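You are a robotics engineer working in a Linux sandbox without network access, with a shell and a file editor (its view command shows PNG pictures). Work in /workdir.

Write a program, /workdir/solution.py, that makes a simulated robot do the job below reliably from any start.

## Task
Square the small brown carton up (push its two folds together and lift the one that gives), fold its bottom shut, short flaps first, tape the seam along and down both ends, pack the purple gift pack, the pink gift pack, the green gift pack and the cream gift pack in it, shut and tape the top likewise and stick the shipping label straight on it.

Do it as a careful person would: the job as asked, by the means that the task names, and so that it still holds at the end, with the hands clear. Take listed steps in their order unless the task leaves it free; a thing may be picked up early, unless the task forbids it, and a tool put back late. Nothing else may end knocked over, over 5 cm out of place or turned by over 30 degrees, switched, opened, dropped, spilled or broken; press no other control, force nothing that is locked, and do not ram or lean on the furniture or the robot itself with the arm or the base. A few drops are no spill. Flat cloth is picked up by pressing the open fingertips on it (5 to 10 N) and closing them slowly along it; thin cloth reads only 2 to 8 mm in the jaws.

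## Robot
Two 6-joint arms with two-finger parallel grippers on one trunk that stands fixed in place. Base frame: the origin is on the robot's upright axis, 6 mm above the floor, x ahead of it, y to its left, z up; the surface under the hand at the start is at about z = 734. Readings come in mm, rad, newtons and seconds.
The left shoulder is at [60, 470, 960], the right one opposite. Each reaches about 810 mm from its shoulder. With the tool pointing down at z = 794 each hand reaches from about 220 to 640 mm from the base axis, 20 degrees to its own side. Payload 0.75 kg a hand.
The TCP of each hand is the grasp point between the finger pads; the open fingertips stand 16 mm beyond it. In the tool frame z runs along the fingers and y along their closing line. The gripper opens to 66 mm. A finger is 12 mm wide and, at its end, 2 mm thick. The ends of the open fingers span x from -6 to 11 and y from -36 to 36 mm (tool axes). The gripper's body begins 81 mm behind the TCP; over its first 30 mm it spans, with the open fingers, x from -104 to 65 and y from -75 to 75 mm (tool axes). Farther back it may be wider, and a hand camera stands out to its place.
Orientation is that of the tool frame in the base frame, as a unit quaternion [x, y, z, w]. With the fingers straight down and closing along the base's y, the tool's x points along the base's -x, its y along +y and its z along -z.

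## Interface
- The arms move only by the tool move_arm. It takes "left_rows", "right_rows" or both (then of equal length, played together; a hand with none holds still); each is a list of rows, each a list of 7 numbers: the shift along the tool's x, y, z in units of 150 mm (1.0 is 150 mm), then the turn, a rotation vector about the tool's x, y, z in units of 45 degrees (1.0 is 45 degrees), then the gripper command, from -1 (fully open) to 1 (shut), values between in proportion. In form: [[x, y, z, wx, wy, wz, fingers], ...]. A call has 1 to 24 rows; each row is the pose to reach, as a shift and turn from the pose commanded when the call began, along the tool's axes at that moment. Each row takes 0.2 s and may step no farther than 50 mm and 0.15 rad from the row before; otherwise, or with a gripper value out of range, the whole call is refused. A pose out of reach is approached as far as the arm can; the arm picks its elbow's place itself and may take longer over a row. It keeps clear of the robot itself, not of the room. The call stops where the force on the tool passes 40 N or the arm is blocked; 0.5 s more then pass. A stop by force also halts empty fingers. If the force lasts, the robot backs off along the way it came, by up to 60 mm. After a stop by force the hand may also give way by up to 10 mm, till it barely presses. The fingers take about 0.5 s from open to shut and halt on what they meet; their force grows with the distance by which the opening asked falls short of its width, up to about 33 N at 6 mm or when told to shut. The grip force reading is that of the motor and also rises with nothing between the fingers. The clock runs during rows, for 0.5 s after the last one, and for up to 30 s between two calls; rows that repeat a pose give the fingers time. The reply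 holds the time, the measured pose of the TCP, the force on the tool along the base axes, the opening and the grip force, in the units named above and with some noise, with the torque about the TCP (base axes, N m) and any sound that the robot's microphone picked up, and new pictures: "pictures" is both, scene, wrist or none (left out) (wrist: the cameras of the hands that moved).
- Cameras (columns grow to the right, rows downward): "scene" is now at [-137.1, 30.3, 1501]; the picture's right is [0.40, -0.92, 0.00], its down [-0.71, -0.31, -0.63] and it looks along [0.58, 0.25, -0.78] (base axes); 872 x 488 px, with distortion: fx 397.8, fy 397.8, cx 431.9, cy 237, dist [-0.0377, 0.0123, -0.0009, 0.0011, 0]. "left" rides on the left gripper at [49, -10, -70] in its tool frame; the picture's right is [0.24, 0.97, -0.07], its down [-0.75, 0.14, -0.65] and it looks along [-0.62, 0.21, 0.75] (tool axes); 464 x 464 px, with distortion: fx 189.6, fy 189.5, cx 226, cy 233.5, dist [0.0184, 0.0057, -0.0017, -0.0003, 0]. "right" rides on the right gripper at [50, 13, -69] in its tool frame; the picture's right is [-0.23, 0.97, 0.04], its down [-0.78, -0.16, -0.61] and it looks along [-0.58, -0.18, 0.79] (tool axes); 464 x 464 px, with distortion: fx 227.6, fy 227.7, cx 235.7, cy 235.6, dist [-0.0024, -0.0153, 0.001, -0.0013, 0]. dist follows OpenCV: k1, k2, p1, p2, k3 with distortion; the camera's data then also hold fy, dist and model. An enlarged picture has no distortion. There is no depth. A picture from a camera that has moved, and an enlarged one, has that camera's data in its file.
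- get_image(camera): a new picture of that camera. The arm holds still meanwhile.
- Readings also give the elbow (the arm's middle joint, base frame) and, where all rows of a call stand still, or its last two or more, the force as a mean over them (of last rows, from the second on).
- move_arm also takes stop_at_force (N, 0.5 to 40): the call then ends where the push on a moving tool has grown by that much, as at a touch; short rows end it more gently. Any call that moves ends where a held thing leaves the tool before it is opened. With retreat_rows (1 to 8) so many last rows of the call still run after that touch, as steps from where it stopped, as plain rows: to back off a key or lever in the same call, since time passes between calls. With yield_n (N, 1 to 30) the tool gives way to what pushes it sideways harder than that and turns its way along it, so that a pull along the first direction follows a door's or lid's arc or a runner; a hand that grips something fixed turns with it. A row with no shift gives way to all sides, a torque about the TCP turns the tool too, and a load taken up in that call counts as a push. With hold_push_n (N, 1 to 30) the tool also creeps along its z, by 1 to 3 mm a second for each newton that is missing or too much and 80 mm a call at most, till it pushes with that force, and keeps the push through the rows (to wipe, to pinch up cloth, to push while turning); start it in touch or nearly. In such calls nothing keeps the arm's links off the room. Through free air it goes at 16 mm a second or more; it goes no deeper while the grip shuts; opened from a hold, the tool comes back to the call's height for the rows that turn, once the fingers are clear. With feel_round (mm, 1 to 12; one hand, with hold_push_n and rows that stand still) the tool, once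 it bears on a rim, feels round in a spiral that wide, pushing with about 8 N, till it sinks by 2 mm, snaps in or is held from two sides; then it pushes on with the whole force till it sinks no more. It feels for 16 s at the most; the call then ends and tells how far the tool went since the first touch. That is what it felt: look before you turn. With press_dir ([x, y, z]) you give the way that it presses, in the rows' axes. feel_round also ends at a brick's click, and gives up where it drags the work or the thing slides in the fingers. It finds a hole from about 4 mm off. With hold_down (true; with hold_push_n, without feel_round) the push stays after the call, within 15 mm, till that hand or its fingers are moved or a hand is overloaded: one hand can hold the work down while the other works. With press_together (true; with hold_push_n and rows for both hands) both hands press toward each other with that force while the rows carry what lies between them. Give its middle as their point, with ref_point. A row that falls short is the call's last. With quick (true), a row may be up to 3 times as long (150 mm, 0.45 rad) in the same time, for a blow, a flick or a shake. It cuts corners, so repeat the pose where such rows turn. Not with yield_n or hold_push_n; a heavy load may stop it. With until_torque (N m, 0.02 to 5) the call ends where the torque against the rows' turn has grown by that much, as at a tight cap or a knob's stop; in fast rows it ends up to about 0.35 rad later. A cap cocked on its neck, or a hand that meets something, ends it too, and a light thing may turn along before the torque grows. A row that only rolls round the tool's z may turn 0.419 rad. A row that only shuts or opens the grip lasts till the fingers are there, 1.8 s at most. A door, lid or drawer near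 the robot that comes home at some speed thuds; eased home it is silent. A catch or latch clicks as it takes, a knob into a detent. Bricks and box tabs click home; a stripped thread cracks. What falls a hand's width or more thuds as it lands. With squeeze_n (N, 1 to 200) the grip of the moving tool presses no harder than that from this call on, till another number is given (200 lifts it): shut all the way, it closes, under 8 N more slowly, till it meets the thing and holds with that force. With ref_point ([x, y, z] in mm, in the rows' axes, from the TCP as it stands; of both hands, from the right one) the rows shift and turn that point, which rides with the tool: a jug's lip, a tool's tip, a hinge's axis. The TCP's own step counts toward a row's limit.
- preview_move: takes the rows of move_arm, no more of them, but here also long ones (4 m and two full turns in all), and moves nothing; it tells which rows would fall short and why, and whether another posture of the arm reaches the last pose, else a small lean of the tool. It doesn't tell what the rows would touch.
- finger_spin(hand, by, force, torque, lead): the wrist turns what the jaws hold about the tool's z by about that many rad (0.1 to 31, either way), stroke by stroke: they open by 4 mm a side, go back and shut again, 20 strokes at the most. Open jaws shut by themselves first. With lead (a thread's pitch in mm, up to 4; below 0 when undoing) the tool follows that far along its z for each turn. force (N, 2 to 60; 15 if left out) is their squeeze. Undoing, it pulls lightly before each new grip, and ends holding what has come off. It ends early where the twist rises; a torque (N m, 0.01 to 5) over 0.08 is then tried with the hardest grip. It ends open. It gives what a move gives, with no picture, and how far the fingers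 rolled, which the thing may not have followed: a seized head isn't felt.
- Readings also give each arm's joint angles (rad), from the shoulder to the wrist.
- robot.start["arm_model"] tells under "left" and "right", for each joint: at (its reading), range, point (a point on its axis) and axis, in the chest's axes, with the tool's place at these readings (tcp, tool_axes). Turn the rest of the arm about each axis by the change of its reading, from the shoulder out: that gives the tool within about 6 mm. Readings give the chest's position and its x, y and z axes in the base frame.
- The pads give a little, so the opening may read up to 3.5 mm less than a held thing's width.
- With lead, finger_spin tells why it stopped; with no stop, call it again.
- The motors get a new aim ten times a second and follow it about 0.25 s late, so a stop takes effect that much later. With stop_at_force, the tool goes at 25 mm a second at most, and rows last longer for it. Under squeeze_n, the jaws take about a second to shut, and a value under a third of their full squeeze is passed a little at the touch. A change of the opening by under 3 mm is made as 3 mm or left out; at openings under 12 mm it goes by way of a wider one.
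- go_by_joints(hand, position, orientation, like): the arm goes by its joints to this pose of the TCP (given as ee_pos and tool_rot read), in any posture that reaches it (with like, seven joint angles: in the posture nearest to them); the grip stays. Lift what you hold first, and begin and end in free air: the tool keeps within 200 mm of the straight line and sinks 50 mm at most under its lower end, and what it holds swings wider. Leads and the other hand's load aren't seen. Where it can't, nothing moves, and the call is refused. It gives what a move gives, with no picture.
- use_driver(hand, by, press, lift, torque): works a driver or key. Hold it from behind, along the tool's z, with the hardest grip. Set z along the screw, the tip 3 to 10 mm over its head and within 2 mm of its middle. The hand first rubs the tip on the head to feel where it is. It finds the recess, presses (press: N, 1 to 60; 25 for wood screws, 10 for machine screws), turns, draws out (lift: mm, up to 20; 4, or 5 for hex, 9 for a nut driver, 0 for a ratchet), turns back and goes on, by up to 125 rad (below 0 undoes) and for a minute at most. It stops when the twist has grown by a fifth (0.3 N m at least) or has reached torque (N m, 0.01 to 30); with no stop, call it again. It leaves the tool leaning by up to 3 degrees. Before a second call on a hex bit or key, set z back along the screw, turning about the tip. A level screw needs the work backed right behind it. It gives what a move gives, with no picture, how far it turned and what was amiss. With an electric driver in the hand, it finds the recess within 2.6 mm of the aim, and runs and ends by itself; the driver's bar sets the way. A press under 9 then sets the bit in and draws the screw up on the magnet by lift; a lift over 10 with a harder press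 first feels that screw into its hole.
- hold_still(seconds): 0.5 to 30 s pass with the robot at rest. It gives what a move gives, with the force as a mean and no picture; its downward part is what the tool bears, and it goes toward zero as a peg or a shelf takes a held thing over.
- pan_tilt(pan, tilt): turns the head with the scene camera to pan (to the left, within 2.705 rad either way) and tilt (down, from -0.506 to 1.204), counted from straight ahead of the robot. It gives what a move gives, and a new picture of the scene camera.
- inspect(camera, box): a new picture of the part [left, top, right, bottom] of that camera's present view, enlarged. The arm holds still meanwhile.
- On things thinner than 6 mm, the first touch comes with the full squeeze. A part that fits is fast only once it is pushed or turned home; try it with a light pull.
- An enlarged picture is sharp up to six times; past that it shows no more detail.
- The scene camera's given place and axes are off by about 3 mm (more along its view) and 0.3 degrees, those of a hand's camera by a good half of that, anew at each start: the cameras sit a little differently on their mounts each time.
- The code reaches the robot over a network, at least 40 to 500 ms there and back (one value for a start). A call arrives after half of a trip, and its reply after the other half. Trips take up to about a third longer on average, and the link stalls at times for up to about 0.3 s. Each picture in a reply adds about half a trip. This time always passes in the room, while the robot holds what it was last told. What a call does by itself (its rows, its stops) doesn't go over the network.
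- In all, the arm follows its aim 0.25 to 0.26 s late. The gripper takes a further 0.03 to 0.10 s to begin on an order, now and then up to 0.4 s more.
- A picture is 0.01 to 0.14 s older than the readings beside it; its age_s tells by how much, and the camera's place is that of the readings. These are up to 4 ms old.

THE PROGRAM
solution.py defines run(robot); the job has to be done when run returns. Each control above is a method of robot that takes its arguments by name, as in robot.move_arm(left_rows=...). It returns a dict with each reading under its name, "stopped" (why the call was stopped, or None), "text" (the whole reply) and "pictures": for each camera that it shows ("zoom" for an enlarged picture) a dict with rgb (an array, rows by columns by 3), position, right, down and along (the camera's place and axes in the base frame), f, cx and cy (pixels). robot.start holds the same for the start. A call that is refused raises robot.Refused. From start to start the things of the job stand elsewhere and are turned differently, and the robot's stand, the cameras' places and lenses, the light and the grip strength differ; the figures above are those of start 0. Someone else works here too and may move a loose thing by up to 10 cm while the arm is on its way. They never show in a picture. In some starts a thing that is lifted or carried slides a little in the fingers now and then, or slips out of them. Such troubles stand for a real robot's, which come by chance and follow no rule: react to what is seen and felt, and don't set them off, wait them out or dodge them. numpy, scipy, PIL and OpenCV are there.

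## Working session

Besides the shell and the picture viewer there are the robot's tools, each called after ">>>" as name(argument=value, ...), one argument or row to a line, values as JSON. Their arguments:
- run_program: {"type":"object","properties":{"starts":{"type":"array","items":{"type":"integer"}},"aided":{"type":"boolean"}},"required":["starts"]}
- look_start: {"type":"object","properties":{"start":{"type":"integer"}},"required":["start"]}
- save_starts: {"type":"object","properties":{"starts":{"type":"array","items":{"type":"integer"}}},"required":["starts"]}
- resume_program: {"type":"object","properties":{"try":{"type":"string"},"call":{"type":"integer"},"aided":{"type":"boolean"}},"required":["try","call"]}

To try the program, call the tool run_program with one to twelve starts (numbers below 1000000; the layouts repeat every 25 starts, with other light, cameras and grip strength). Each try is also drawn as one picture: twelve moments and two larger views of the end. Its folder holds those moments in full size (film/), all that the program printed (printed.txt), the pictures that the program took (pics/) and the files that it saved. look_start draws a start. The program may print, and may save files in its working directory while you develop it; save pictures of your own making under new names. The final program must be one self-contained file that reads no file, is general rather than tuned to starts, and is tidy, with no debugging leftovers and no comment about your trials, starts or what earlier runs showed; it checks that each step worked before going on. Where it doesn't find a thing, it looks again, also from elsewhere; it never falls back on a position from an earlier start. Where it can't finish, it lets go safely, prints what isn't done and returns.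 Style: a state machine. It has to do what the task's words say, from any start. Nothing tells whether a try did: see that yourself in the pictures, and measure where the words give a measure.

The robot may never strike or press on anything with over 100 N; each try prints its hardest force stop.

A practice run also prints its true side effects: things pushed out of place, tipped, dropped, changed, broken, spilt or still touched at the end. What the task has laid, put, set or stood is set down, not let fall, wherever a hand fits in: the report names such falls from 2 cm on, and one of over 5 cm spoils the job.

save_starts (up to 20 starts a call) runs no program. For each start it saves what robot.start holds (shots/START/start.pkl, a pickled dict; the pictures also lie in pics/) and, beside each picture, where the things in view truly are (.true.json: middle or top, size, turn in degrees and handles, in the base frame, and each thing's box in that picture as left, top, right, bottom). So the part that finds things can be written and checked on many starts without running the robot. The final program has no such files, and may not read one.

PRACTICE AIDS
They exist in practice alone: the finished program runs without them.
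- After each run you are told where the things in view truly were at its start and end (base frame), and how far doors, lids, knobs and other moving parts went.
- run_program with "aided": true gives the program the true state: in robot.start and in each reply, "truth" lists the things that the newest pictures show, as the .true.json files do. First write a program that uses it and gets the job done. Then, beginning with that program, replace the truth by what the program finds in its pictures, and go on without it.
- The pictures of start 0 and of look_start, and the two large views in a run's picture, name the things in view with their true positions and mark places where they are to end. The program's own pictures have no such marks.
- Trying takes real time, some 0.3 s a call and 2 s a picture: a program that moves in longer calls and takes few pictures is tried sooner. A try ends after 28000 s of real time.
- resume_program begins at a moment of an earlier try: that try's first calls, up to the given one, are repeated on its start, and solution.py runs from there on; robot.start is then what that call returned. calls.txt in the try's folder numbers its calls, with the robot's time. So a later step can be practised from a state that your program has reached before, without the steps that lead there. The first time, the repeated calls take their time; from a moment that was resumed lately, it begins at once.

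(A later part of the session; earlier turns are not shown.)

```bash
cd /workdir && cat src/f_bench.py src/e_finding.py
```

```text
class Bench:
    """What is known of the bench and the things on it. The see_ methods bring it up to date."""

    PLATFORM = box((-400, 178), (-800, 800), (780, 833))
    SIDE_WALL = box((-400, 1000), (600, 700), (600, 1700))

    def __init__(self, eyes):
        self.eyes = eyes
        self.table = 738.0
        self.white = self.base = self.carton = self.gun = self.label = None
        self.packs, self.pack_size = {}, Pack.SIZE

    def pack_blocks(self):
        return [solid for frame in self.packs.values() for solid in moved(frame, Pack.shape(self.pack_size))]

    def neighbours(self):
        """Cuboids for all that stands round the carton."""
        blocks = [self.PLATFORM, self.SIDE_WALL, *self.pack_blocks()]
        if self.gun:
            blocks += moved(self.gun, Gun.BULK)
        if self.label:
            back_row = box((self.label.p[0] + 130, 1200), (-900, 900), (600, self.table + 330))
            blocks += [*moved(self.label, Label.FEEDER), back_row]
        return blocks

    def obstacles(self):
        top = box((100, 1000), (-900, 900), (600, self.table))
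        return [top, *self.neighbours(), *(self.carton.blocks() if self.carton else [])]

    def roomiest(self, liked, frames, points):
        """Of the frames, the one nearest to `liked` that keeps these points of it clear of the neighbours."""
        neighbours = self.neighbours()
        return max(frames, key=lambda f: min(12, distances(f @ points, neighbours).min()) - vec(*f.gap(liked)) @ (0.1, 20))

    def see_all(self, measure_table=False):
        self.see_flat_carton(measure_table)
        self.pack_size = np.median([self.see_pack(colour) for colour in Pack.TONES], axis=0)
        self.see_gun()
        self.see_label()

    def see_flat_carton(self, measure_table=False):
        def finder(view):
            _, base = find_flat_carton(view, self.white, grid(180, 240, 10) + (420, 90, self.table))
            numbers, share = fit([self.eyes.close(Carton.lying(base, 2).blocks(), 25)], lambda n: Carton.lying(level(*n), 2).blocks(),
                                 (*base.p, base.yaw), (15, 15, 10 if measure_table else 0.1, 5), (10, 7, 4, 2, 1.2))
            return level(*numbers) if share > 0.35 else None

        self.base = self.eyes.seek("flat carton", finder)
        self.carton, self.table = Carton.lying(self.base, 2), self.base.p[2]

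    def see_lying_carton(self):
        for reach in (50, 130):
            view = self.eyes.close(Carton.lying(self.base, 25).blocks(), reach)
            base, corner, share = find_lying_carton([view], self.base, reach)
            if share > 0.4:
                self.base, self.carton = base, Carton.lying(base, corner)
                return
        self.see_flat_carton()

    def see_carton(self, guess=None, loose=(), reach=24):
        guess = guess or self.carton
        carton, share = find_carton([self.eyes.close(guess.blocks(), reach)], guess, reach, loose)
        if share < 0.5:
            farther = find_carton([self.eyes.close(guess.blocks(), 120)], guess, 120, loose)
            carton, share = max((carton, share), farther, key=lambda found: found[1])
        if share < 0.4:
            raise Trouble("the carton does not look as it should")
        self.carton = carton
        return carton

    def pack_in(self, view, colour):
        """The frame and the size of a pack that lies on the bench, or None."""
        places = grid(290, 420, 6) + (490, 230, self.table + self.pack_size[2])
        score, top = find_pack(view, self.white + Pack.TONES[colour], self.pack_size, places)

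        def frame(numbers):
            return level(*numbers[:2], self.table + numbers[5], numbers[2])

        close = self.eyes.close(moved(top, Pack.shape(self.pack_size))).unprinted(top.p)
        numbers, share = fit([close], lambda n: moved(frame(n), Pack.shape(n[3:] - 2 * Z)),
                             (*top.p[:2], top.yaw, *self.pack_size), (15, 15, 10, 5, 2, 2), (10, 7, 4, 2, 1.2))
        return (frame(numbers), numbers[3:]) if score > 0.1 and share > 0.4 else None

    def see_pack(self, colour):
        self.packs[colour], size = self.eyes.seek(f"{colour} gift pack", lambda view: self.pack_in(view, colour))
        return size

    def see_gun(self):
        def finder(view):
            score, gun = find_gun(view, grid(250, 300, 6) + (480, -330, self.table + Gun.HEIGHT))
            gun, share = slide([self.eyes.close(moved(gun, Gun.BULK))], Gun.SHAPE, gun, (12, 7, 4, 2, 1.2))
            return gun if score > 0.15 and share > 0.45 else None

        self.gun = self.eyes.seek("tape gun", finder)

    def see_label(self):
        def finder(view):
            score, label = find_label(view, grid(200, 300, 7) + (630, -200, self.table + Label.HEIGHT))
            label, share = slide([self.eyes.close(moved(label, Label.EDGE))], Label.EDGE, label)
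            return label if score > 0.3 and share > 0.5 else None

        self.label = self.eyes.seek("shipping label", finder)

    def still_there(self, arm, shape, frame):
        """Where the hand's own camera sees a thing that should lie at `frame`."""
        found, share = slide([self.eyes.wrist(arm).unprinted(frame.p)], shape, frame, (14, 10, 7, 4, 2, 2))
        if share < 0.35:
            raise Trouble("a thing is no longer where it was")
        return found


# ---------------------------------------------------------------- finding things

def ramp(values, low, high):
    return np.clip((values - low) / (high - low), 0, 1).astype(np.float32)


def likely(view, places, image, share=0.4):
    """Those places round which the image is strong."""
    strength = view.at(view.pixels(places), cv2.GaussianBlur(image, (0, 0), 12 * view.scale(places.mean(0))))
    return places[strength >= share * strength.max()]


def slide(views, shape, frame, reaches=(7.0, 4.0, 2.0, 1.2)):
    """Refine the place and the turn of a rigid thing that stands level."""
    def placed(numbers):
        return frame.turned(Z, numbers[2]).shifted((*numbers[:2], 0))

    numbers, share = fit(views, lambda n: moved(placed(n), shape), (0, 0, 0), (15, 15, 10), reaches)
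    return placed(numbers), share


def white_tone(view, table):
    """The tone of white paper, from the brightest things at the back of the bench."""
    tones = view.at(view.pixels(grid(250, 400, 8) + (720, 50, table)), cv2.GaussianBlur(view.tones, (0, 0), 1.0))
    return np.median(tones[tones[:, 0] >= np.percentile(tones[:, 0], 92)], axis=0)


def likeness(view, tone, spread):
    apart = (cv2.GaussianBlur(view.tones, (0, 0), 1.2) - tone) / spread
    return np.exp(-0.5 * (apart ** 2).sum(-1)).astype(np.float32)


def dark_lines(view, places):
    """An image that is strong near thin dark lines, such as slots and print."""
    patch = np.ones((2 * round(6 * view.scale(places.mean(0))) + 1,) * 2, np.uint8)
    lines = cv2.morphologyEx(cv2.GaussianBlur(view.tones[..., 0], (0, 0), 0.6), cv2.MORPH_BLACKHAT, patch)
    return 0.15 + ramp(cv2.dilate(lines, patch), 0.08, 0.3) * (1 - view.hidden())


def find_flat_carton(view, white, places):
    brown = np.maximum(likeness(view, white + (-0.5, 0.25, 0.33), (0.3, 0.15, 0.14)), 0.7 * view.hidden())
    slots = np.array([(x, -50, 8) for x in (-125, -100, -75, 75, 100, 125)])
    paint = [(grid(120, 180, 30) - 85 * Y, brown), (slots, dark_lines(view, places))]
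    shape = Carton.lying(Pose(), 2).blocks()
    _, base = search(view, shape, places, range(-48, 49, 4), 12, paint)
    return search(view, shape, grid(20, 20, 5) + base.p, base.yaw + np.arange(-4, 4.1), 5, paint)


def find_pack(view, tone, size, places):
    suits = likeness(view, tone, (0.2, 0.12, 0.08))
    around = np.array([*[(x, y, 0) for x in (-40, 0, 40) for y in (-45, 45)], (-90, 0, 0), (90, 0, 0)])
    paint = [(grid(56, 16, 16), np.maximum(suits, 0.5 * view.hidden())), (around, 1 - suits),
             (grid(36, 4, 6), dark_lines(view, places))]
    return search(view, Pack.shape(size), likely(view, places, suits, 0.2), range(-90, 90, 9), 6, paint)


def find_gun(view, places):
    red = ramp(view.tones[..., 1], 0.7, 1.2)
    return search(view, Gun.SHAPE, likely(view, places, red, 0.6), range(-180, 180, 5), 7, [(Gun.RED, red)])


def find_label(view, places):
    tones = cv2.GaussianBlur(view.tones, (0, 0), 1.0)
    middle = np.median(view.at(view.pixels(places))[:, 0])
    white, dark = ramp(tones[..., 0], middle, middle + 0.4), ramp(tones[..., 0], middle, middle - 0.4)
    paint = [(Label.WHITE, white), (Label.DARK, dark)]
    return search(view, [*Label.EDGE, Label.FEEDER], likely(view, places, white), range(-48, 49, 8), 7, paint)


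def label_stands_out(view, label):
    """How much brighter it is where the label would be than round that place."""
    inside, outside = (np.median(view.at(view.pixels(label @ points))[:, 0]) for points in (Label.WHITE, Label.DARK))
    return inside - outside


def find_stuck_label(view, place):
    """The label near its place on the lid, and the share of its edges found."""
    label = max((place.shifted(by) for by in grid(40, 40, 8)),
                key=lambda frame: view.at(view.pixels(frame @ grid(54, 36, 6)))[:, 0].mean())
    label, share = slide([view.unprinted(label.p)], Label.EDGE, label, (14, 9, 5, 3, 2))
    return label, share * (label_stands_out(view, label) > 0.25)


def find_lying_carton(views, base, reach):
    """The base and the corner angle of a half open carton near `base`, and the share of its edges found."""
    corners = range(2, 63, 6)
    for step in (10, 4):
        yaws = base.yaw + np.arange(-3, 4) * step / 2.5
        found = [(*search(views[0], Carton.lying(Pose(), corner).blocks(), grid(reach, reach, step) + base.p, yaws, step), corner)
                 for corner in corners]
        _, base, corner = max(found, key=lambda f: f[0])
        reach, corners = 12, np.arange(max(2, corner - 4), corner + 5, 2)
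    numbers, share = fit(views, lambda n: Carton.lying(level(*n[:4]), n[4]).blocks(),
                         (*base.p, base.yaw, corner), (10, 10, 0.2, 5, 5))
    return level(*numbers[:4]), numbers[4], share


def find_carton(views, guess, reach, loose):
    """A standing carton within `reach` mm of a guess, and the share of its edges found.

    The flaps numbered in `loose` are looked for anew; the others are about as in the guess."""
    view, frame = views[0], guess.frame
    corners = [guess.corner] if abs(guess.corner - 90) < 5 else np.arange(max(8, guess.corner - 30), guess.corner + 31, 5)
    for step in (8, 4) if reach > 30 else (4,):
        turns = round(reach / step / 1.5)
        found = [(*search(view, replace(guess, frame=Pose(), corner=corner).blocks(), grid(reach, reach, step) + frame.p,
                          frame.yaw + np.arange(-turns, turns + 1) * step / 2.5, step), corner) for corner in corners]
        _, frame, corner = max(found, key=lambda f: f[0])
        reach, corners = 12, [c for c in corners if abs(c - corner) < 9]
    carton = replace(guess, frame=frame, corner=corner)
    for index in loose:
        carton = find_flap(view, carton, index)

    def build(numbers):
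        return Carton(level(*numbers[:4]), numbers[4], tuple(numbers[5:]), guess.lower)

    numbers, share = fit(views, lambda n: build(n).blocks(), (*frame.p, frame.yaw, corner, *carton.upper),
                         (10, 10, 0.2, 5, 3, 2, 2, 2, 2))
    return build(numbers), share


def find_flap(view, carton, index):
    """The carton with one upper flap folded as far as the picture shows."""
    blurred = cv2.GaussianBlur(view.tones, (0, 0), 1.5 * view.scale(carton.frame.p))
    found = []
    for change in range(-45, 46, 3):
        trial = carton.folded({index: carton.upper[index] + change})
        blocks = trial.blocks()[:8]
        edges = Outline(view, [blocks[index]]).of([blocks[index]])
        edges = edges[view.sees(edges.mean(1), blocks)]
        found.append(((view.contrast(edges, blurred, 3.0) - 0.4).sum() / (len(edges) + 8) - 0.001 * abs(change), trial))
    return max(found, key=lambda f: f[0])[1]


def find_held(views, shape, frame, pivot, spread):
    """A thing in a hand, which may have slid and turned about `pivot`: its frame and the share of its edges found."""
    def placed(numbers):
        return frame @ Pose.placing(pivot, pivot + numbers[:3], from_rotvec(np.radians(numbers[3:])))

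    trials = [vec(x, 0, 0, 0, pitch, 0) for x in np.linspace(-2, 2, 5) * spread[0] for pitch in np.arange(-30, 45, 2.0)]
    scores = np.zeros(len(trials))
    for view in views:
        outline = Outline(view, moved(frame, shape))
        edges = np.array([outline.of(moved(placed(trial), shape)) for trial in trials])
        scores += view.contrast(edges, cv2.GaussianBlur(view.tones, (0, 0), 3.0), 3.0).sum(1)
    numbers, share = fit(views, lambda n: moved(placed(n), shape), trials[scores.argmax()], spread, (7, 5, 3, 2, 1.5))
    return placed(numbers), share


def find_tape(view, face, places):
    """For places along a face's x axis: whether there is tape to the left of it, and whether to the right."""
    spots = face @ np.array([[(x, y, 0) for y in (-60, 60, -7, 7)] for x in places], float)
    warmth = view.at(view.pixels(spots), cv2.GaussianBlur(view.tones, (0, 0), 1.5))[..., 1:].sum(-1)
    card = np.median(warmth[:, :2], axis=0).max()
    return warmth[:, 2:] > card + 0.25


def camera_offset(arm, views):
    """How far a hand's camera truly sits from its given place, by the open fingers in views in the tool's frame."""
    edges = [piece for side in (1, -1) for piece in wire(arm.FINGER_EDGE * (1, side, 1))]
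    return fit(views, lambda by: moved(Pose(-by), edges), (0, 0, 0), (2, 2, 2), (5, 3, 2, 1, 0.5))[0]


def wrist_error(arm, motors, view, blocks):
    """The turns of the wrist's three joints that best lay one hand picture on the things."""
    _, fore, wrist, tool = arm.chain(motors)
    axes = np.array([fore.R[:, 2], fore.R[:, 1], tool.R[:, 2]]) * arm.signs[3:, None]
    edges = Outline(view, blocks, 40.0).of(blocks) - wrist.p
    blurred, best = cv2.GaussianBlur(view.tones, (0, 0), 2.0), np.zeros(3)
    for steps, width in ((np.arange(-10, 10.1, 1.25), 7.0), (np.arange(-1.5, 1.6, 0.5), 4.0)):
        trials = best + np.radians(list(itertools.product(steps, repeat=3)))
        turned = np.einsum("nij,kej->nkei", Rotation.from_rotvec(-trials @ axes).as_matrix(), edges) + wrist.p
        best = trials[view.contrast(turned, blurred, width).sum(1).argmax()]
    return best


def calibrate(sightings, blocks):
    """The zero errors of the arms' joints, and the shift of the things, that make hand pictures match the things.

    A sighting is an arm, the readings of its joints, and a view taken at them."""
    arms = list(dict.fromkeys(arm for arm, _, _ in sightings))
    mounts = [arm.forward(motors).inverse() @ view.frame for arm, motors, view in sightings]

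    def build(numbers):
        errors = numbers[3:].reshape(-1, 6)
        for (arm, motors, view), mount, play in zip(sightings, mounts, errors[len(arms):]):
            view.frame = arm.forward(motors + errors[arms.index(arm)] + play) @ mount
        return moved(Pose(numbers[:3]), blocks)

    singly = np.concatenate([np.zeros(3 + 6 * len(arms)), *[(0, 0, 0, *wrist_error(*sighting, blocks)) for sighting in sightings]])
    spread = np.r_[5, 5, 4, np.radians([1, 1, 1, 3, 3, 3] * len(arms) + [0.15, 0.15, 0.2, 0.3, 0.3, 0.3] * len(sightings))]
    numbers, share = fit([view for _, _, view in sightings], build, 0 * singly, spread, (12, 12, 9, 6, 4, 2.5, 2), singly)
    return dict(zip(arms, numbers[3:].reshape(-1, 6))), numbers[:3], share


class Eyes:
    """The cameras' pictures as views in the frame that the arms work in."""

    AHEAD, ASIDE = (0.0, 0.87), ((0.35, 0.8), (-0.35, 0.8))

    def __init__(self, rig):
        self.rig = rig
        self.shift = np.zeros(3)
        self.wide = None

    def view(self, picture):
        return View(picture, Pose(self.shift), [solid for arm in self.rig.arms for solid in arm.blocks()])

    def scene(self, head=None):
        reply = self.rig.call("pan_tilt", pan=head[0], tilt=head[1]) if head else self.rig.call("get_image", camera="scene")
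        self.wide = self.view(reply["pictures"]["scene"])
        return self.wide

    def close(self, blocks, margin=40.0):
        """An enlarged view of some cuboids."""
        corners = np.concatenate([CORNERS @ solid.T for solid in blocks])
        pixels, margin = self.wide.pixels(corners), margin * self.wide.scale(corners.mean(0))
        low = np.clip(pixels.min(0) - margin, 0, self.wide.size - 40)
        high = np.clip(pixels.max(0) + margin, low + 30, self.wide.size - 1)
        return self.view(self.rig.call("inspect", camera="scene", box=[int(v) for v in (*low, *high)])["pictures"]["zoom"])

    def wrist(self, arm):
        picture = self.rig.call("get_image", camera=arm.side)["pictures"][arm.side]
        return View(picture, arm.pose @ Pose(arm.camera_offset) @ arm.reading.inverse(), arm.finger_blocks())

    def seek(self, name, finder):
        """What the finder finds in the scene; where it finds nothing, the head turns to look again."""
        found = finder(self.scene())
        for head in self.ASIDE:
            if found is None:
                found = finder(self.scene(head))
                self.scene(self.AHEAD)
        if found is None:
            raise Trouble(f"the {name} is not to be seen")
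        return found
```

```bash
cd /workdir && cat src/b_arms.py src/d_things.py
```

```text
# ---------------------------------------------------------------- arms

class Trouble(Exception):
    """A step did not work."""


class Arm:
    """One arm: its kinematics, the zero errors and the lag of its joints, and its commanded pose."""

    UPPER, FORE, HAND, CROOK = 305.8, 300.0, 199.7, 0.1959
    LOW = vec(-3.05, -1.81, 0.22, -3.05, -1.83, -3.05)
    HIGH = vec(3.05, 1.22, 3.10, 3.05, 2.19, 3.05)
    LAG = vec(0.004, 0.001, 0.001, 0.004, 0.005, 0.004)
    SOFT = vec(0.0, 5.5, 3.0, 15.0, 10.0, 40.0) * 1e-6
    PARKED = vec(0, -0.45, 1.95, 0, 1.64, 0)
    BODY = [box((-35, 20), (-75, 75), (-105, -81)), box((20, 64), (-24, 24), (-105, -67)),
            box((-110, -35), (-22, 22), (-134, -92)), box((-30, 30), (-30, 30), (-228, -105))]
    BODY_POINTS = lattice(BODY)
    FINGER_EDGE = np.array([(13.7, 43.7, -4), (10.1, 33.6, 16), (0.3, 33.1, 16), (-16.3, 37.7, -30)])

    def __init__(self, side, reply):
        self.side = side
        sign = -1.0 if side == "left" else 1.0
        self.signs = vec(sign, 1, 1, sign, 1, sign)
        self.shoulder = vec(60, -470 * sign, 960)
        self.zero = np.zeros(6)
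        self.camera_offset = np.zeros(3)
        self.grip, self.load, self.held = OPEN, 0.0, []
        self.read(reply)
        self.command = self.goal = self.reading

    def read(self, reply):
        quaternion = reply[self.side + "_tool_rot"]
        self.reading = Pose(reply[self.side + "_ee_pos"], Rotation.from_quat(quaternion).as_matrix())
        self.motors = self.solve(self.reading, np.delete(reply[self.side + "_joint angles"], 2))
        self.force = np.array(reply[self.side + "_force"])
        self.torque = np.array(reply[self.side + "_wrist_torque"])
        self.width = reply[self.side + "_width"]

    @property
    def joints(self):
        return self.motors + self.zero

    @property
    def pose(self):
        return self.forward(self.joints)

    def chain(self, joints):
        """The frames of the upper arm, the forearm, the wrist and the tool."""
        q = joints * self.signs
        waist = from_rotvec(Z * q[0])
        upper = Pose(self.shoulder, waist @ from_rotvec(Y * (q[1] + self.CROOK)))
        fore = Pose(upper @ (0, 0, self.UPPER), waist @ from_rotvec(Y * (q[1] + q[2])) @ from_rotvec(Z * q[3]))
        wrist = fore @ Pose((0, 0, self.FORE), from_rotvec(Y * q[4]))
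        return upper, fore, wrist, wrist @ Pose((0, 0, self.HAND), from_rotvec(Z * q[5]))

    def forward(self, joints):
        return self.chain(joints)[-1]

    def finger_blocks(self):
        steps = (((-12, 18), 11, 14), ((-34, -12), 19, 34), ((-77, -34), 30, 54))
        inner = self.width / 2 + 1
        return moved(self.pose, [box((-x, x), (k * inner, k * (inner + y)), zs) for zs, x, y in steps for k in (1, -1)])

    def blocks(self):
        """Cuboids that hold the whole arm."""
        upper, fore, _, tool = self.chain(self.joints)
        half = self.width / 2
        hand = [box((-10, 18), (-half - 14, half + 14), (-8, 22)), box((-30, 30), (-half - 36, half + 36), (-81, -8))]
        hand += [solid * np.r_[1 + 6 / np.linalg.norm(solid[:, :3], axis=0), 1] for solid in self.BODY]
        return [*moved(upper, box((-55, 55), (-50, 50), (-130, 345))),
                *moved(fore, box((-42, 42), (-48, 48), (-40, 325))), *moved(tool, hand)]

    def points(self, width):
        """Points of the hand and of what it holds, in the tool's frame."""
        rims = ((0, 2, 16), (10, 2, 16), (-8, 12, -5), (14, 12, -5), (-17, 22, -30), (20, 22, -30), (0, 36, -60))
        fingers = [(x, side * (width / 2 + y), z) for x, y, z in rims for side in (1, -1)]
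        return np.concatenate([self.BODY_POINTS, fingers, *([lattice(self.held)] if self.held else [])])

    def droop(self, joints):
        """How far the joints sag under the arm's weight and its load, and how far friction holds them back."""
        upper, fore, wrist, tool = self.chain(joints)
        axes = np.array([Z, upper.R[:, 1], upper.R[:, 1], fore.R[:, 2], fore.R[:, 1], tool.R[:, 2]])
        origins = np.array([upper.p, upper.p, fore.p, wrist.p, wrist.p, wrist.p])

        def levers(point):
            return np.cross(axes, point - origins)[:, 2] * self.signs * self.SOFT

        own = (4.5 * levers(wrist.p) + 3.6 * levers(tool.p)) * vec(1, 1, 0.8, 0.2, 0.2, 0)
        held = self.load * levers(tool @ (-60, 0, 20))
        return 0.85 * own + held, self.LAG + 0.9 * np.abs(own) + 0.25 * np.abs(held)

    def postures(self, pose):
        """The joint angles for a pose, with the wrist bent either way."""
        w = pose.p - self.HAND * pose.R[:, 2] - self.shoulder
        a, b = self.UPPER, self.FORE
        bend = math.acos(np.clip((w @ w - a * a - b * b) / (2 * a * b), -1, 1))
        lean = math.atan2(math.hypot(w[0], w[1]), w[2]) - math.atan2(b * math.sin(bend), a + b * math.cos(bend))
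        base = [math.atan2(w[1], w[0]), lean - self.CROOK, bend + self.CROOK]
        M = (from_rotvec(Z * base[0]) @ from_rotvec(Y * (lean + bend))).T @ pose.R
        wrist = vec(math.atan2(M[1, 2], M[0, 2]), math.acos(np.clip(M[2, 2], -1, 1)), math.atan2(M[2, 1], -M[2, 0]))
        flipped = wrapped(vec(wrist[0] + math.pi, -wrist[1], wrist[2] + math.pi), 2 * math.pi)
        return [np.r_[base, q] * self.signs for q in (wrist, flipped)]

    def solve(self, pose, near):
        """The joint angles for a pose, in the posture nearest to `near`."""
        both = [near + wrapped(q - near, 2 * math.pi) for q in self.postures(pose)]
        return min(both, key=lambda q: np.abs(q - near).sum())

    def leeway(self, way, joints):
        """How far (rad) the joints stay from their ends, and the wrist from straight, on a way that begins so."""
        track = [joints]
        for pose in between({self: way}, 40.0, 0.15)[self]:
            track.append(self.solve(pose, track[-1]))
        track = np.array(track) - self.zero
        jerk = np.abs(np.diff(track, axis=0)).max(initial=0.0)
        bend = track[:, 2].min() + self.zero[2] - self.LOW[2]
        return min((track - self.LOW).min(), (self.HIGH - track).min(), np.abs(track[:, 4]).min() - 0.15, 1.0 - jerk, bend)

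    def commands(self, poses, start=None):
        """Poses to command so that the lagging joints pass through the given ones."""
        q = self.solve(start or self.pose, self.joints)
        lead = self.solve(self.command, self.motors) + self.zero - q
        out = []
        for pose in poses:
            step = self.solve(pose, q) - q
            q = q + step
            sag, lag = self.droop(q)
            full = sag + np.sign(step) * lag
            lead = sag + (lead - sag) * np.exp(-np.abs(step).max() / 0.08)
            span = np.where((full - lead) * step > 0, 0.004, 0.05)
            lead = lead + (full - lead) * (1 - np.exp(-np.abs(step) / span))
            out.append(self.forward(q - self.zero + lead))
        return out

    def rows(self, commands, grips):
        back = self.command.inverse()
        steps = [back @ pose for pose in commands]
        return [[*(s.p / 150).tolist(), *(rotvec(s.R) / (math.pi / 4)).tolist(), float(g)] for s, g in zip(steps, grips)]

    def halted(self, on_line, commands):
        """Work out what is commanded after a stop."""
        self.command = self.reading
        if on_line and len(commands) > 1:
            along = commands[-1].p - commands[-2].p
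            part = (self.reading.p - commands[-1].p) @ along / max(along @ along, 1e-6)
            self.command = commands[-1].shifted(part * along)


def opening(width):
    """The gripper command for this many millimetres."""
    return 1 - width / 33


class Rig:
    """The robot's controls, in terms of poses in the base frame. `obstacles()` gives cuboids to keep clear of."""

    def __init__(self, robot, obstacles):
        self.robot, self.obstacles = robot, obstacles
        self.arms = self.left, self.right = Arm("left", robot.start), Arm("right", robot.start)
        self.heard = ""

    def call(self, name, **arguments):
        try:
            reply = getattr(self.robot, name)(**arguments)
        except self.robot.Refused as refusal:
            raise Trouble(f"the robot refused: {refusal}") from refusal
        if "left_ee_pos" in reply:
            for arm in self.arms:
                arm.read(reply)
        self.heard += "".join(re.findall("heard:.*", reply["text"]))
        return reply

    def move(self, ways, mm=35.0, rad=0.12, grip=None, onward=False, **options):
        """Move arms through their lists of poses, in step. True if a stop that was asked for ended it.

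        With `onward` a way begins at the last goal and not where the arm is, so a push is kept up."""
        ways = {arm: [arm.goal if onward else arm.pose, *(way if isinstance(way, list) else [way])] for arm, way in ways.items()}
        for arm, way in ways.items():
            arm.goal, arm.grip = way[-1], arm.grip if grip is None else grip
        return self.play({arm: arm.commands(track, ways[arm][0]) for arm, track in between(ways, mm, rad).items()}, **options)

    def play(self, commands, ease=None, **options):
        """Send commanded poses as rows, split so that no row and no call is too long. `ease` is the grip at the end."""
        tracks = between({arm: [arm.command, *poses] for arm, poses in commands.items()}, 45.0, 0.14)
        while any(tracks.values()):
            grips = {arm: np.linspace(arm.grip, arm.grip if ease is None else ease, len(track) + 1)[1:25]
                     for arm, track in tracks.items()}
            rows = {arm.side + "_rows": arm.rows(track[:24], grips[arm]) for arm, track in tracks.items()}
            reply = self.call("move_arm", **rows, **options)
            why = reply["stopped"] or ""
            done = int(next(iter(re.findall(r"in row (\d+)", why)), 24))
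            for arm in self.arms:
                sent = [arm.command, *tracks.get(arm, [])[:done]]
                arm.command, arm.grip = sent[-1], grips.get(arm, [arm.grip])[:done][-1]
                if why:
                    arm.halted("row's line" in why, sent)
            if "row's line" in why:
                return True
            if why and not ("left the tool" in why and not any(arm.held for arm in tracks)):
                raise Trouble(why.split(";")[0])
            if any(float(mm) > 15 or float(rad) > 0.15 for mm, rad in re.findall(r"short by (\S+) mm and (\S+) rad", reply["text"])):
                raise Trouble("a pose was out of reach")
            tracks = {arm: track[done - bool(why):] for arm, track in tracks.items()}
        return False

    def settle(self, goals, within=1.5):
        """Correct what is left between the arms and their goals."""
        for _ in range(2):
            off = {arm: goal for arm, goal in goals.items() if arm.pose.gap(goal)[0] > within}
            if off:
                self.move(off)

    def fingers(self, arms, grip, **options):
        for arm in arms:
            arm.grip = grip
        self.play({arm: [arm.command] * 3 for arm in arms}, **options)

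    def touch(self, arm, by):
        """Go slowly until the tool meets something firm. True if it did."""
        return self.move({arm: arm.pose.shifted(by)}, mm=3.0, stop_at_force=10.0)

    def press(self, arm, newtons):
        """Lean down on what the hand touches."""
        for _ in range(5):
            missing = newtons - arm.force[2]
            if missing > 2:
                self.play({arm: [arm.command.shifted(-Z * min(8, missing / 2) * k / 3) for k in (1, 2, 3)]})

    def clearance(self, arm, poses, obstacles, width):
        """How far the hand stays from each obstacle on its way through the poses."""
        points = arm.points(width)
        return np.min([distances(pose @ points, obstacles) for pose in [poses[0], *between({arm: poses}, 30.0, 0.2)[arm]]], axis=0)

    def travel(self, arm, joints):
        """Go by the joints, on the shortest of a few routes that keeps clear of everything."""
        start = arm.joints
        obstacles = [*self.obstacles(), *(self.right if arm is self.left else self.left).blocks()]

        def poses(stops):
            legs = [np.linspace(a, b, math.ceil(np.abs(b - a).max() / 0.09) + 1)[1:] for a, b in zip(stops, stops[1:])]
            return [arm.forward(q) for leg in legs for q in leg]

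        def drawn_back(q, part):
            return np.r_[q[:3] + part * (arm.PARKED[:3] - q[:3]), q[3:]]

        ends = [self.clearance(arm, [pose], obstacles, arm.width) for pose in (arm.pose, arm.forward(joints))]
        wanted = np.minimum(np.min(ends, axis=0) - 2, 30)
        detours = [[]] + [[drawn_back(start, a), drawn_back(joints, b)]
                          for a, b in sorted(itertools.product((0, 0.3, 0.6, 1), repeat=2), key=sum)[1:]]
        routes = []
        for detour in detours:
            route = poses([start, *detour, joints]) or [arm.pose]
            routes.append(((self.clearance(arm, route, obstacles, arm.width) - wanted).min(), route))
            if routes[-1][0] >= 0:
                break
        self.play({arm: arm.commands(max(routes, key=lambda r: r[0])[1])})
        if np.abs(arm.joints - joints).max() > 0.5:
            self.swing(arm, joints)

    def swing(self, arm, joints):
        """Let the robot take the arm into this posture."""
        pose = arm.forward(joints - arm.zero)
        reply = self.call("go_by_joints", hand=arm.side, position=pose.p.tolist(),
                          orientation=Rotation.from_matrix(pose.R).as_quat().tolist(),
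                          like=np.insert(joints - arm.zero, 2, 0.0).tolist())
        arm.command = arm.reading if reply["stopped"] else pose

    def begin(self, arm, *ways):
        """Travel to the beginning of the way that suits the arm best, the earlier the better, and give that way."""
        options = [(way, q, arm.leeway(way, q), 0.003 * rank + 0.01 * np.abs(q - arm.joints).sum())
                   for rank, way in enumerate(ways) for q in arm.postures(way[0])]
        options = [option for option in options if option[2] > 0]
        if not options:
            raise Trouble(f"the {arm.side} hand does not reach there")
        way, joints, _, _ = max(options, key=lambda option: min(option[2], 0.25) - option[3])
        self.travel(arm, joints)
        return way

    def park(self, *arms):
        for arm in arms:
            if np.abs(arm.joints - arm.PARKED).max() > 0.1:
                self.travel(arm, arm.PARKED)


# ---------------------------------------------------------------- the things' shapes

@dataclass(frozen=True, eq=False)
class Carton:
    """The carton. Its frame lies amid the walls, y along the long ones, z toward the upper flaps.

    `corner` is the angle between the walls; `upper` tells how far each flap of SIDES is folded in."""

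    frame: Pose
    corner: float = 90.0
    upper: tuple = (0.0, 0.0, 0.0, 0.0)
    lower: float = 0.0

    LONG, SHORT, CARD, FLAP, SLOT, LID = 240.0, 170.0, 3.5, 86.0, 6.0, 52.3
    SIDES = {"left": 47.0, "right": 47.0, "front": 50.5, "back": 50.5}

    @staticmethod
    def lying(base, corner):
        """The carton as it lies on its front wall; `base` is on the table under that wall's middle."""
        middle = vec(sin(corner), -cos(corner), 0) * Carton.SHORT / 2 + X * Carton.CARD
        return Carton(base @ Pose(R=aim(-X, y=Y)) @ Pose(middle), corner)

    @property
    def seam(self):
        """The frame amid the shut lid, x along the seam."""
        return self.frame @ level(0, 0, self.LID, -90)

    def folded(self, folds):
        return replace(self, upper=tuple(folds.get(index, fold) for index, fold in enumerate(self.upper)))

    def hinge(self, side):
        """The frame of an upper flap's crease: x along it, y inward, z up."""
        across = vec(sin(self.corner), -cos(self.corner), 0)
        sign = 1 if side in ("right", "front") else -1
        if side in ("left", "right"):
            middle, inward = -sign * Y * self.LONG / 2, sign * vec(-across[1], across[0], 0)
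        else:
            middle, inward = -sign * across * self.SHORT / 2, sign * X
        axes = np.column_stack([(inward[1], -inward[0], 0), inward, Z])
        return self.frame @ Pose(middle - inward * self.CARD / 2 + Z * self.SIDES[side], axes)

    def blocks(self):
        """Four upper flaps, four walls and four lower flaps, each in the order of SIDES."""
        uppers, walls, lowers = [], [], []
        for (side, height), fold in zip(self.SIDES.items(), self.upper):
            crease = self.hinge(side)
            width = self.SHORT if side in ("left", "right") else self.LONG
            size, out = (width - self.SLOT, self.CARD, self.FLAP), Pose(Z * self.FLAP / 2)
            uppers.append(block(crease @ Pose(R=turn(X, -fold)) @ out, size))
            walls.append(block(crease @ Pose(-Z * height), (width, self.CARD, 2 * height)))
            lowers.append(block(crease @ Pose(-2 * Z * height, turn(X, 180 + self.lower)) @ out, size))
        return uppers + walls + lowers

    def on_flap(self, side, fold, out, along, tip, axes):
        """The hand with its point `tip` on a flap's outside, `out` mm from the crease; `axes` are in the crease's frame."""
        spot = (along, self.CARD / 2 + out * sin(fold) - self.CARD * cos(fold), out * cos(fold) + self.CARD * sin(fold))
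        return self.hinge(side) @ Pose.placing(tip, spot, axes)

    def pinch(self, side, along, out, facing, lean=0.0, fold=0.0):
        """The hand with a flap between its fingers."""
        axes = aim(X * sin(lean) - Z * cos(lean), x=X * facing)
        return self.hinge(side) @ Pose(R=turn(X, -fold)) @ Pose.placing((0, 0, 16), (along, 0, out), axes)

    def pad(self, side, fold, out, along, facing, tilt, lean, width=4.0):
        """The hand with the pad of its outer finger on a flap."""
        axes = turn(X, -tilt) @ aim(X * sin(lean) - Z * cos(lean), x=X * facing)
        return self.on_flap(side, fold, out, along, (0, facing * width / 2, 16), axes)

    def fork(self, side, fold, out, along, facing, slope=None, swing=0.0):
        """The open hand with one finger on a flap; with no slope given, the other backs the wall under it."""
        if slope is None:
            slope = min(75.0, math.degrees(math.acos((out * sin(fold) - self.CARD * cos(fold) + 7.5) / 67)))
        axes = aim(vec(0, sin(slope), -cos(slope)), x=X * facing) @ turn(Y, swing)
        return self.on_flap(side, fold, out, along, (2, -34 * facing, 16), axes)

    def poke(self, fold, out, along, slope):
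        """The shut hand, slanting in from behind, with its tip on the back flap."""
        return self.on_flap("back", fold, out, along, (-4, 0, 16), aim(vec(0, sin(slope), -cos(slope)), x=Z))


class Pack:
    """A gift pack. Its frame lies amid its top, x along it. The tones are counted from white."""

    SIZE = vec(138, 47.5, 35)
    TONES = {"purple": (-0.3, 0.23, -0.34), "pink": (-0.22, 0.48, -0.04),
             "green": (-0.35, -0.48, 0.02), "cream": (-0.12, 0.07, 0.17)}

    @staticmethod
    def shape(size):
        return [block(Pose(-Z * size[2] / 2), size)]


class Gun:
    """The tape gun's shape. Its frame lies amid the roll: x away from the handle, z up as it lies."""

    HEIGHT = 29.0
    ROLLER, RIM, HANDLE = vec(105.5, -60.5, 0), vec(105, -72, -27), vec(-75, -29, -1)
    SHAPE = [box((-189, -61), (-40, -18), (-15, 13)), *loop(circle((0, 0, 24), 54.0, 28)),
             *loop(circle((0, 0, 24), 37.7, 24)), *loop(circle(ROLLER + 25 * Z, 12.5, 8))]
    BULK = [box((-190, -60), (-41, -17), (-16, 16)), box((40, 105), (-60, -20), (-29, 26)), box((93, 118), (-73, -48), (-29, 26)),
            *(block(level(0, 0, 0, yaw), (108, 45, 58)) for yaw in (0, 45, 90, 135))]
    GRIP = Pose.placing((2, 0, 16), (-76, -29, -15), aim(X * sin(2) - Z * cos(2), y=-Y))
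    RED = np.array([*circle((0, 0, 24), 24, 8), *[(x, -29, 15) for x in range(-180, -75, 14)]])


class Label:
    """The label on its feeder. Its frame lies amid the label, x along it and into the feeder."""

    HEIGHT, LENGTH, WIDTH = 75.0, 114.0, 76.0
    EDGE = loop(CORNERS[[0, 2, 6, 4], :3] * (LENGTH / 2, WIDTH / 2, 0))
    FEEDER = box((-24, 82), (-58.5, 58.5), (-HEIGHT, -1))
    WHITE = np.array([(x, y, 0) for x in (-45, -15, 15, 45) for y in (-30, 0, 30)])
    DARK = np.array([*[(x, y, 0) for x in (-5, 25, 55) for y in (-48, 48)], (70, -30, 0), (70, 0, 0), (70, 30, 0)])
```

```bash
cd /workdir && cat src/c_vision.py && cat dev/d.py
```

```text
# ---------------------------------------------------------------- pictures

class View:
    """A picture and the camera that took it. `screens` are cuboids that may hide things from it."""

    OPPONENT = np.array([[0.33, 0.34, 0.33], [1.5, -1.5, 0.0], [0.5, 0.5, -1.0]], np.float32)

    def __init__(self, picture, correction=Pose(), screens=()):
        axes = np.column_stack([picture["right"], picture["down"], picture["along"]])
        self.frame = correction @ Pose(picture["position"], axes)
        self.focal = vec(picture["f"], picture.get("fy", picture["f"]))
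        self.centre = vec(picture["cx"], picture["cy"])
        self.dist = np.array(picture.get("dist", np.zeros(5)), float)
        self.tones = np.log(picture["rgb"].astype(np.float32) + 12) @ self.OPPONENT.T
        self.size = vec(*self.tones.shape[1::-1])
        self.screens = moved(self.frame.inverse(), screens)

    def unprinted(self, point):
        """This view without the thin dark lines on things as far away as the point."""
        plain = copy.copy(self)
        patch = np.ones((2 * math.ceil(self.scale(point) + 0.5) + 1,) * 2, np.uint8)
        colours = cv2.GaussianBlur(self.tones, (0, 0), 0.7) @ np.linalg.inv(self.OPPONENT.T)
        plain.tones = cv2.morphologyEx(colours, cv2.MORPH_CLOSE, patch) @ self.OPPONENT.T
        return plain

    def pixels(self, points):
        seen = (points - self.frame.p) @ self.frame.R
        x, y = (np.clip(seen[..., k] / np.maximum(seen[..., 2], 1.0), -1.6, 1.6) for k in (0, 1))
        k1, k2, p1, p2, k3 = self.dist
        r = x * x + y * y
        gain = 1 + r * (k1 + r * (k2 + r * k3))
        bent = [x * gain + 2 * p1 * x * y + p2 * (r + 2 * x * x), y * gain + 2 * p2 * x * y + p1 * (r + 2 * y * y)]
        return np.stack(bent, -1) * self.focal + self.centre

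    def holds(self, pixels):
        return np.all((pixels > 4) & (pixels < self.size - 5), axis=-1)

    def scale(self, points):
        """Pixels to a millimetre at these points."""
        return self.focal[0] / np.maximum((points - self.frame.p) @ self.frame.R[:, 2], 1.0)

    def at(self, pixels, image=None):
        image = self.tones if image is None else image
        flat = pixels.reshape(-1, 2).astype(np.float32)
        padded = np.resize(flat, (len(flat) // 1024 + 1, 1024, 2))
        values = cv2.remap(image, padded, None, cv2.INTER_LINEAR, borderMode=cv2.BORDER_REPLICATE)
        return values.reshape(-1, *image.shape[2:])[:len(flat)].reshape(pixels.shape[:-1] + image.shape[2:])

    def sees(self, points, blocks=()):
        """Which points lie in the picture with nothing in front of them."""
        free = self.holds(self.pixels(points))
        for solid in [*blocks, *moved(self.frame, self.screens)]:
            halves = np.linalg.norm(solid[:, :3], axis=0)
            if halves.min() > 0:
                back, bound = solid[:, :3] / halves ** 2, 1 - 0.4 / halves
                start, ray = (points - solid[:, 3]) @ back, (self.frame.p - points) @ back + 1e-9
                ends = np.stack([(-bound - start) / ray, (bound - start) / ray])
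                free &= np.maximum(ends.min(0).max(-1), 0) > np.minimum(ends.max(0).min(-1), 1)
        return free

    def hidden(self):
        """An image that is 1 where a screen stands."""
        image = np.zeros(self.tones.shape[:2], np.float32)
        for solid in moved(self.frame, self.screens):
            corners = CORNERS @ solid.T
            if ((corners - self.frame.p) @ self.frame.R[:, 2]).min() > 0:
                cv2.fillConvexPoly(image, cv2.convexHull(self.pixels(corners).astype(np.int32)), 1.0)
        return image

    def strips(self, segments, count):
        """Pixels along each segment, and the step of one millimetre across it."""
        ends = self.pixels(segments)
        run = ends[..., 1, :] - ends[..., 0, :] + 1e-6
        parts = (np.arange(count)[:, None] + 0.5) / count
        across = unit(run)[..., ::-1] * (1, -1) * self.scale(segments.mean(-2))[..., None]
        return ends[..., :1, :] + parts * run[..., None, :], across

    def contrast(self, segments, blurred, width):
        """From 0 to 1: how plainly the picture has an edge along each segment."""
        along, across = self.strips(segments, 3)
        side = width * across[..., None, :]
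        step = np.linalg.norm((self.at(along + side, blurred) - self.at(along - side, blurred)).mean(-2), axis=-1)
        return step / (step + 0.12) * self.holds(along[..., 1, :])

    def edges(self, segments, reach):
        """For each segment the edge within `reach` mm: its pixel, the way across it and its strength."""
        along, across = self.strips(segments, 16)
        offsets = np.linspace(-1, 1, 41) * (reach + 2 / np.linalg.norm(across, axis=-1, keepdims=True))
        profile = self.at(along[:, None] + offsets[:, :, None, None] * across[:, None, None]).mean(2)
        slope = np.linalg.norm(ndimage.gaussian_filter1d(profile, 2.0, axis=1, order=1, mode="nearest"), axis=-1)
        best = (slope * np.exp(-np.linspace(-1, 1, 41) ** 2)).argmax(1)
        rows = np.arange(len(best))
        for _ in range(4):
            near = np.clip(best[:, None] + (-1, 0, 1), 0, 40)
            best = near[rows, slope[rows[:, None], near].argmax(1)]
        step = 7 * slope[rows, best]
        return along.mean(1) + offsets[rows, best, None] * across, across, step ** 2 / (step ** 2 + 0.05 ** 2)


class Outline:
    """The pieces of some cuboids' edges that a view shows."""

    def __init__(self, view, blocks, piece=24.0):
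        owners, ends = [], []
        for index, solid in enumerate(blocks):
            halves = np.linalg.norm(solid[:, :3], axis=0)
            corners = ((-1, -1), (-1, 1), (1, -1), (1, 1)) if halves.min() > 0 else ((0, 0),)
            for axis in np.flatnonzero(halves > 3):
                cuts = np.linspace(-1, 1, max(1, round(2 * halves[axis] / piece)) + 1)
                pieces = [[(a, *corner), (b, *corner)] for a, b in zip(cuts, cuts[1:]) for corner in corners]
                ends.append(np.roll(pieces, axis, -1))
                owners += [index] * len(pieces)
        self.owners, self.ends = np.array(owners), np.insert(np.concatenate(ends), 3, 1.0, axis=-1)
        segments = self.of(blocks)
        seen = view.sees(segments.mean(1), blocks)
        sight = unit(segments.mean(1) - view.frame.p)
        seen &= np.abs((unit(segments[:, 1] - segments[:, 0]) * sight).sum(1)) < 0.95
        self.owners, self.ends = self.owners[seen], self.ends[seen]

    def of(self, blocks):
        return np.einsum("kij,kej->kei", np.asarray(blocks)[self.owners], self.ends)


def grid(reach_x, reach_y, step):
    xs, ys = (np.arange(-round(r / step), round(r / step) + 1) * step for r in (reach_x, reach_y))
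    return np.stack(np.broadcast_arrays(xs[:, None], ys, 0.0), -1).reshape(-1, 3)


def search(view, shape, places, yaws, step, paint=()):
    """Where among the places, and how turned, a shape best matches a picture: the score and the frame.

    The score is that of its edges, times that of `paint`: pairs of the shape's points and an image of
    how well each pixel would suit them."""
    middle = places.mean(0)
    blurred = cv2.GaussianBlur(view.tones, (0, 0), max(0.6, 0.35 * step * view.scale(middle)))
    hidden = view.hidden()
    bare = copy.copy(view)
    bare.screens = []
    best = []
    for yaw in yaws:
        frame, shifts, scores = level(*middle, yaw), places - middle, np.ones(len(places))
        for points, image in paint:
            scores *= view.at(view.pixels(frame @ points + shifts[:, None]), image).mean(1)
        shifts, scores = (values[scores >= 0.4 * scores.max()] for values in (shifts, scores))
        segments = Outline(bare, moved(frame, shape), 40.0).of(moved(frame, shape)) + shifts[:, None, None]
        seen = 1 - view.at(view.pixels(segments.mean(-2)), hidden)
        scores *= (view.contrast(segments, blurred, 0.7 * step) * seen + 0.3 * (1 - seen)).sum(1) / (seen.shape[1] + 4)
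        best.append((scores.max(), frame.shifted(shifts[scores.argmax()])))
    return max(best, key=lambda found: found[0])


def fit(views, build, guess, spread, reaches=(7.0, 4.0, 2.0, 1.2), head_start=0.0):
    """Adjust the numbers that `build` turns into cuboids till their edges lie on those of the pictures.

    Gives the numbers and the share of the edges that were found."""
    guess, spread = np.array(guess, float), np.array(spread, float)
    numbers = guess + head_start
    for reach in reaches:
        blocks = build(numbers)
        outlines = [(view, Outline(view, blocks)) for view in views]
        found = [(view, line, *view.edges(line.of(blocks), reach)) for view, line in outlines if len(line.owners)]
        if not found:
            return numbers, 0.0
        weights = np.concatenate([f[4] for f in found])

        def misses(trial):
            built = np.asarray(build(trial))
            return np.concatenate([((view.pixels(line.of(built)).mean(1) - spot) * across).sum(1) / (across ** 2).sum(1)
                                   for view, line, spot, across, _ in found])

        miss = misses(numbers)
        slopes = np.column_stack([(misses(numbers + nudge) - miss) / 0.01 for nudge in np.diag(0.01 * spread)])
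        change = np.zeros(len(numbers))
        for _ in range(12):
            trust = weights / ((0.35 * reach) ** 2 + (miss + slopes @ change) ** 2)
            change = np.linalg.solve(slopes.T * trust @ slopes + np.eye(len(change)),
                                     (guess - numbers) / spread - slopes.T @ (trust * miss))
        numbers = numbers + change * spread
    return numbers, (weights * (np.abs(misses(numbers)) < reach)).sum() / (len(weights) + 3)

"""harness for the real program: logs calls, pictures, fits and pickles the job at each state"""
import sys,time,copyreg,traceback; sys.path.insert(0,'/workdir/dev')
import h
from h import *
class Tap:
    def __init__(s,robot,n=0):
        s.r=robot; s.start=robot.start; s.Refused=robot.Refused; s.n=n; s.T={}; s.new={}; s.job=None; s.full=open('full.txt','w',buffering=1); os.makedirs('my',exist_ok=True); s.peak=0; s.pics=True
    def __reduce__(s): return (int,())
    def __getattr__(s,name):
        def f(**k):
            fr=[x for x in traceback.extract_stack() if x.filename.endswith('g_job.py')]
            r=getattr(s.r,name)(**k); s.n+=1; arms=s.job.rig.arms
            if 'left_ee_pos' in r:
                for a in arms: a.read(r); s.peak=max(s.peak,np.linalg.norm(a.force))
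            if r.get('pictures'): s.new={t['name']:t for t in r.get('truth') or []}; s.T.update(s.new)
            for n,c in r.get('pictures',{}).items() if s.pics else ():
                Image.fromarray(c['rgb']).save(f'my/{s.n:03d}_{n}.png',compress_level=1)
                json.dump({**{a:(b.tolist() if hasattr(b,'tolist') else b) for a,b in c.items() if a!='rgb'},'shift':s.job.eyes.shift.tolist(),'state':getattr(s.job.state,'__name__',''),'arms':{a.side:dict(p=a.reading.p.tolist(),R=a.reading.R.tolist(),q=a.joints.tolist(),w=a.width,off=a.camera_offset.tolist()) for a in arms},'truth':s.new},open(f'my/{s.n:03d}_{n}.json','w'))
            print(f"#{s.n} L{fr[-1].lineno if fr else 0} {name}",*[f"{a.side[0]} p{I(a.pose.p)} F{I(a.force)} w{a.width} q{I(np.degrees(a.joints))}" for a in arms if a.side+'_rows' in k or k.get('hand')==a.side],file=s.full)
            if name not in('inspect','get_image'):
                ex=[l[:160] for l in r['text'].split('\n') if not l.startswith(('time_s','left_','right_','chest','head pan','left joints allow','right joints allow','stops so far'))]
                if ex:
                    print('   !!',ex,file=s.full); ex=[l for l in ex if 'as much as was asked' not in l and not re.fullmatch('heard:( rip,?| snap,?)+',l)]
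                    if ex: print(f'   #{s.n} L{fr[-1].lineno if fr else 0} !!',*[re.sub(r'\(the readings.*|; the commanded.*|, approached as far as the arm can','',l) for l in ex])
            if name=='go_by_joints': print(f'   #{s.n} swing')
            return r
        return f
NOTE=[]
def watch(tap):
    def wrap(name,fmt):
        f=getattr(h,name); f=getattr(f,'inner',f)
        def g(*a,**k):
            r=f(*a,**k)
            try: NOTE.append(f'#{tap.n}'+fmt(r,*a))
            except Exception as e: NOTE.append(f'#{tap.n}{name}?{type(e).__name__}')
            return r
        g.inner=f; setattr(h,name,g)
    def near(F):
        c=[(np.linalg.norm(F@o-vec(*t['centre'])),F@o-t['centre']) for n,t in tap.new.items() if 'centre' in t and 'goal' not in n for o in [vec(-37,-10,0) if 'gun' in n else vec(0,0,-t['size'][2]/2) if 'pack' in n else vec(0,0,0)]]
        c=[x for x in c if x[0]<60]
        return I(min(c,key=lambda x:x[0])[1]) if c else ''
    def cart(r,*a):
        o=f'C{r[1]:.2f} '+cstr(r[0])
        if 'small brown carton' in tap.new:
            t=truecarton(tap.new,r[0]); e=np.abs(np.r_[r[0].frame.p-t.frame.p,2*wrapped(r[0].frame.yaw-t.frame.yaw),r[0].corner-t.corner,(vec(*r[0].upper)-t.upper)*.7])
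            o=f'C{r[1]:.2f}'+(I(r[0].upper) if a[3] else '')+(f'th{t.corner:.0f}' if abs(t.corner-90)>4 else '')+(' ERR '+cstr(r[0],t) if e.max()>9 else '')
        return o
    def held(r,views,shape,frame,pivot,*a):
        d=frame.inverse()@r[0]; o=f'H{r[1]:.2f}{I(d@pivot-pivot)}{I(np.degrees(rotvec(d.R)))}'
        if len(shape)>1 and 'red tape gun' in tap.new: o+='rollerErr'+I(r[0]@Gun.ROLLER-truegun(tap.new['red tape gun'],r[0])@(Gun.ROLLER+(37,10,0)))
        return o+(near(r[0]) if len(shape)==1 else '')
    wrap('find_tape',lambda r,*a:'T'+''.join('.<>#'[a+2*b] for a,b in r).replace('#####','='))
    wrap('label_stands_out',lambda r,*a:f'X{r:.2f}'); wrap('find_stuck_label',lambda r,v,p:f'X{r[1]:.2f}{I((p.inverse()@r[0]).p)}yaw{(p.inverse()@r[0]).yaw:.1f}')
    wrap('find_carton',cart); wrap('find_held',held)
    wrap('slide',lambda r,*a:f'S{r[1]:.2f}'+near(r[0]))
    wrap('find_lying_carton',lambda r,*a:f'Ly{r[2]:.2f} th{r[1]:.0f}'+near(r[0]))
    wrap('calibrate',lambda r,*a:f'cal{r[2]:.2f} '+' '.join(str(np.degrees(z)).replace('  ',' ') for z in r[0].values())+I(r[1]))
    for n in('find_flat_carton','find_pack','find_gun','find_label'): wrap(n,lambda r,*a,n=n:f'{n[5]}{r[0]:.2f}')
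def states(run):
    return pickle.load(open(sorted(glob.glob(f'/workdir/runs/{run}*/job.pkl'))[0],'rb'))
def main(resume=None,until=None,hook=None):
    def run(robot):
        sys.stdout=open('out.txt','w',buffering=1); tap=Tap(robot,resume[1] if resume else 0); log={}
        if resume:
            log={k:v for k,v in states(resume[0]).items() if k<=tap.n}; job=pickle.loads(log[tap.n]); job.rig.robot=tap
        else: job=Job(tap)
        tap.job=job; watch(tap)
        try:
            if hook: hook(job)
            while True:
                w=job.eyes.wide
                if w: job.eyes.wide=copy.copy(w); job.eyes.wide.tones=None
                log[tap.n]=pickle.dumps(job); job.eyes.wide=w; pickle.dump(log,open('job.pkl','wb'))
                if not job.state or job.state.__name__==until or sum(job.failures.values())>getattr(job,'most',6): break
                n,name,t0=tap.n,job.state.__name__,time.process_time(); tap.peak=0; NOTE.clear()
                try: job.step()
                finally: print(f'@{n} {name} F{tap.peak:.0f} {time.process_time()-t0:.0f}s',*NOTE)
            print(f'@{tap.n} END',job.to_do[:1])
        except Exception: print(traceback.format_exc()[-900:])
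    return run
```

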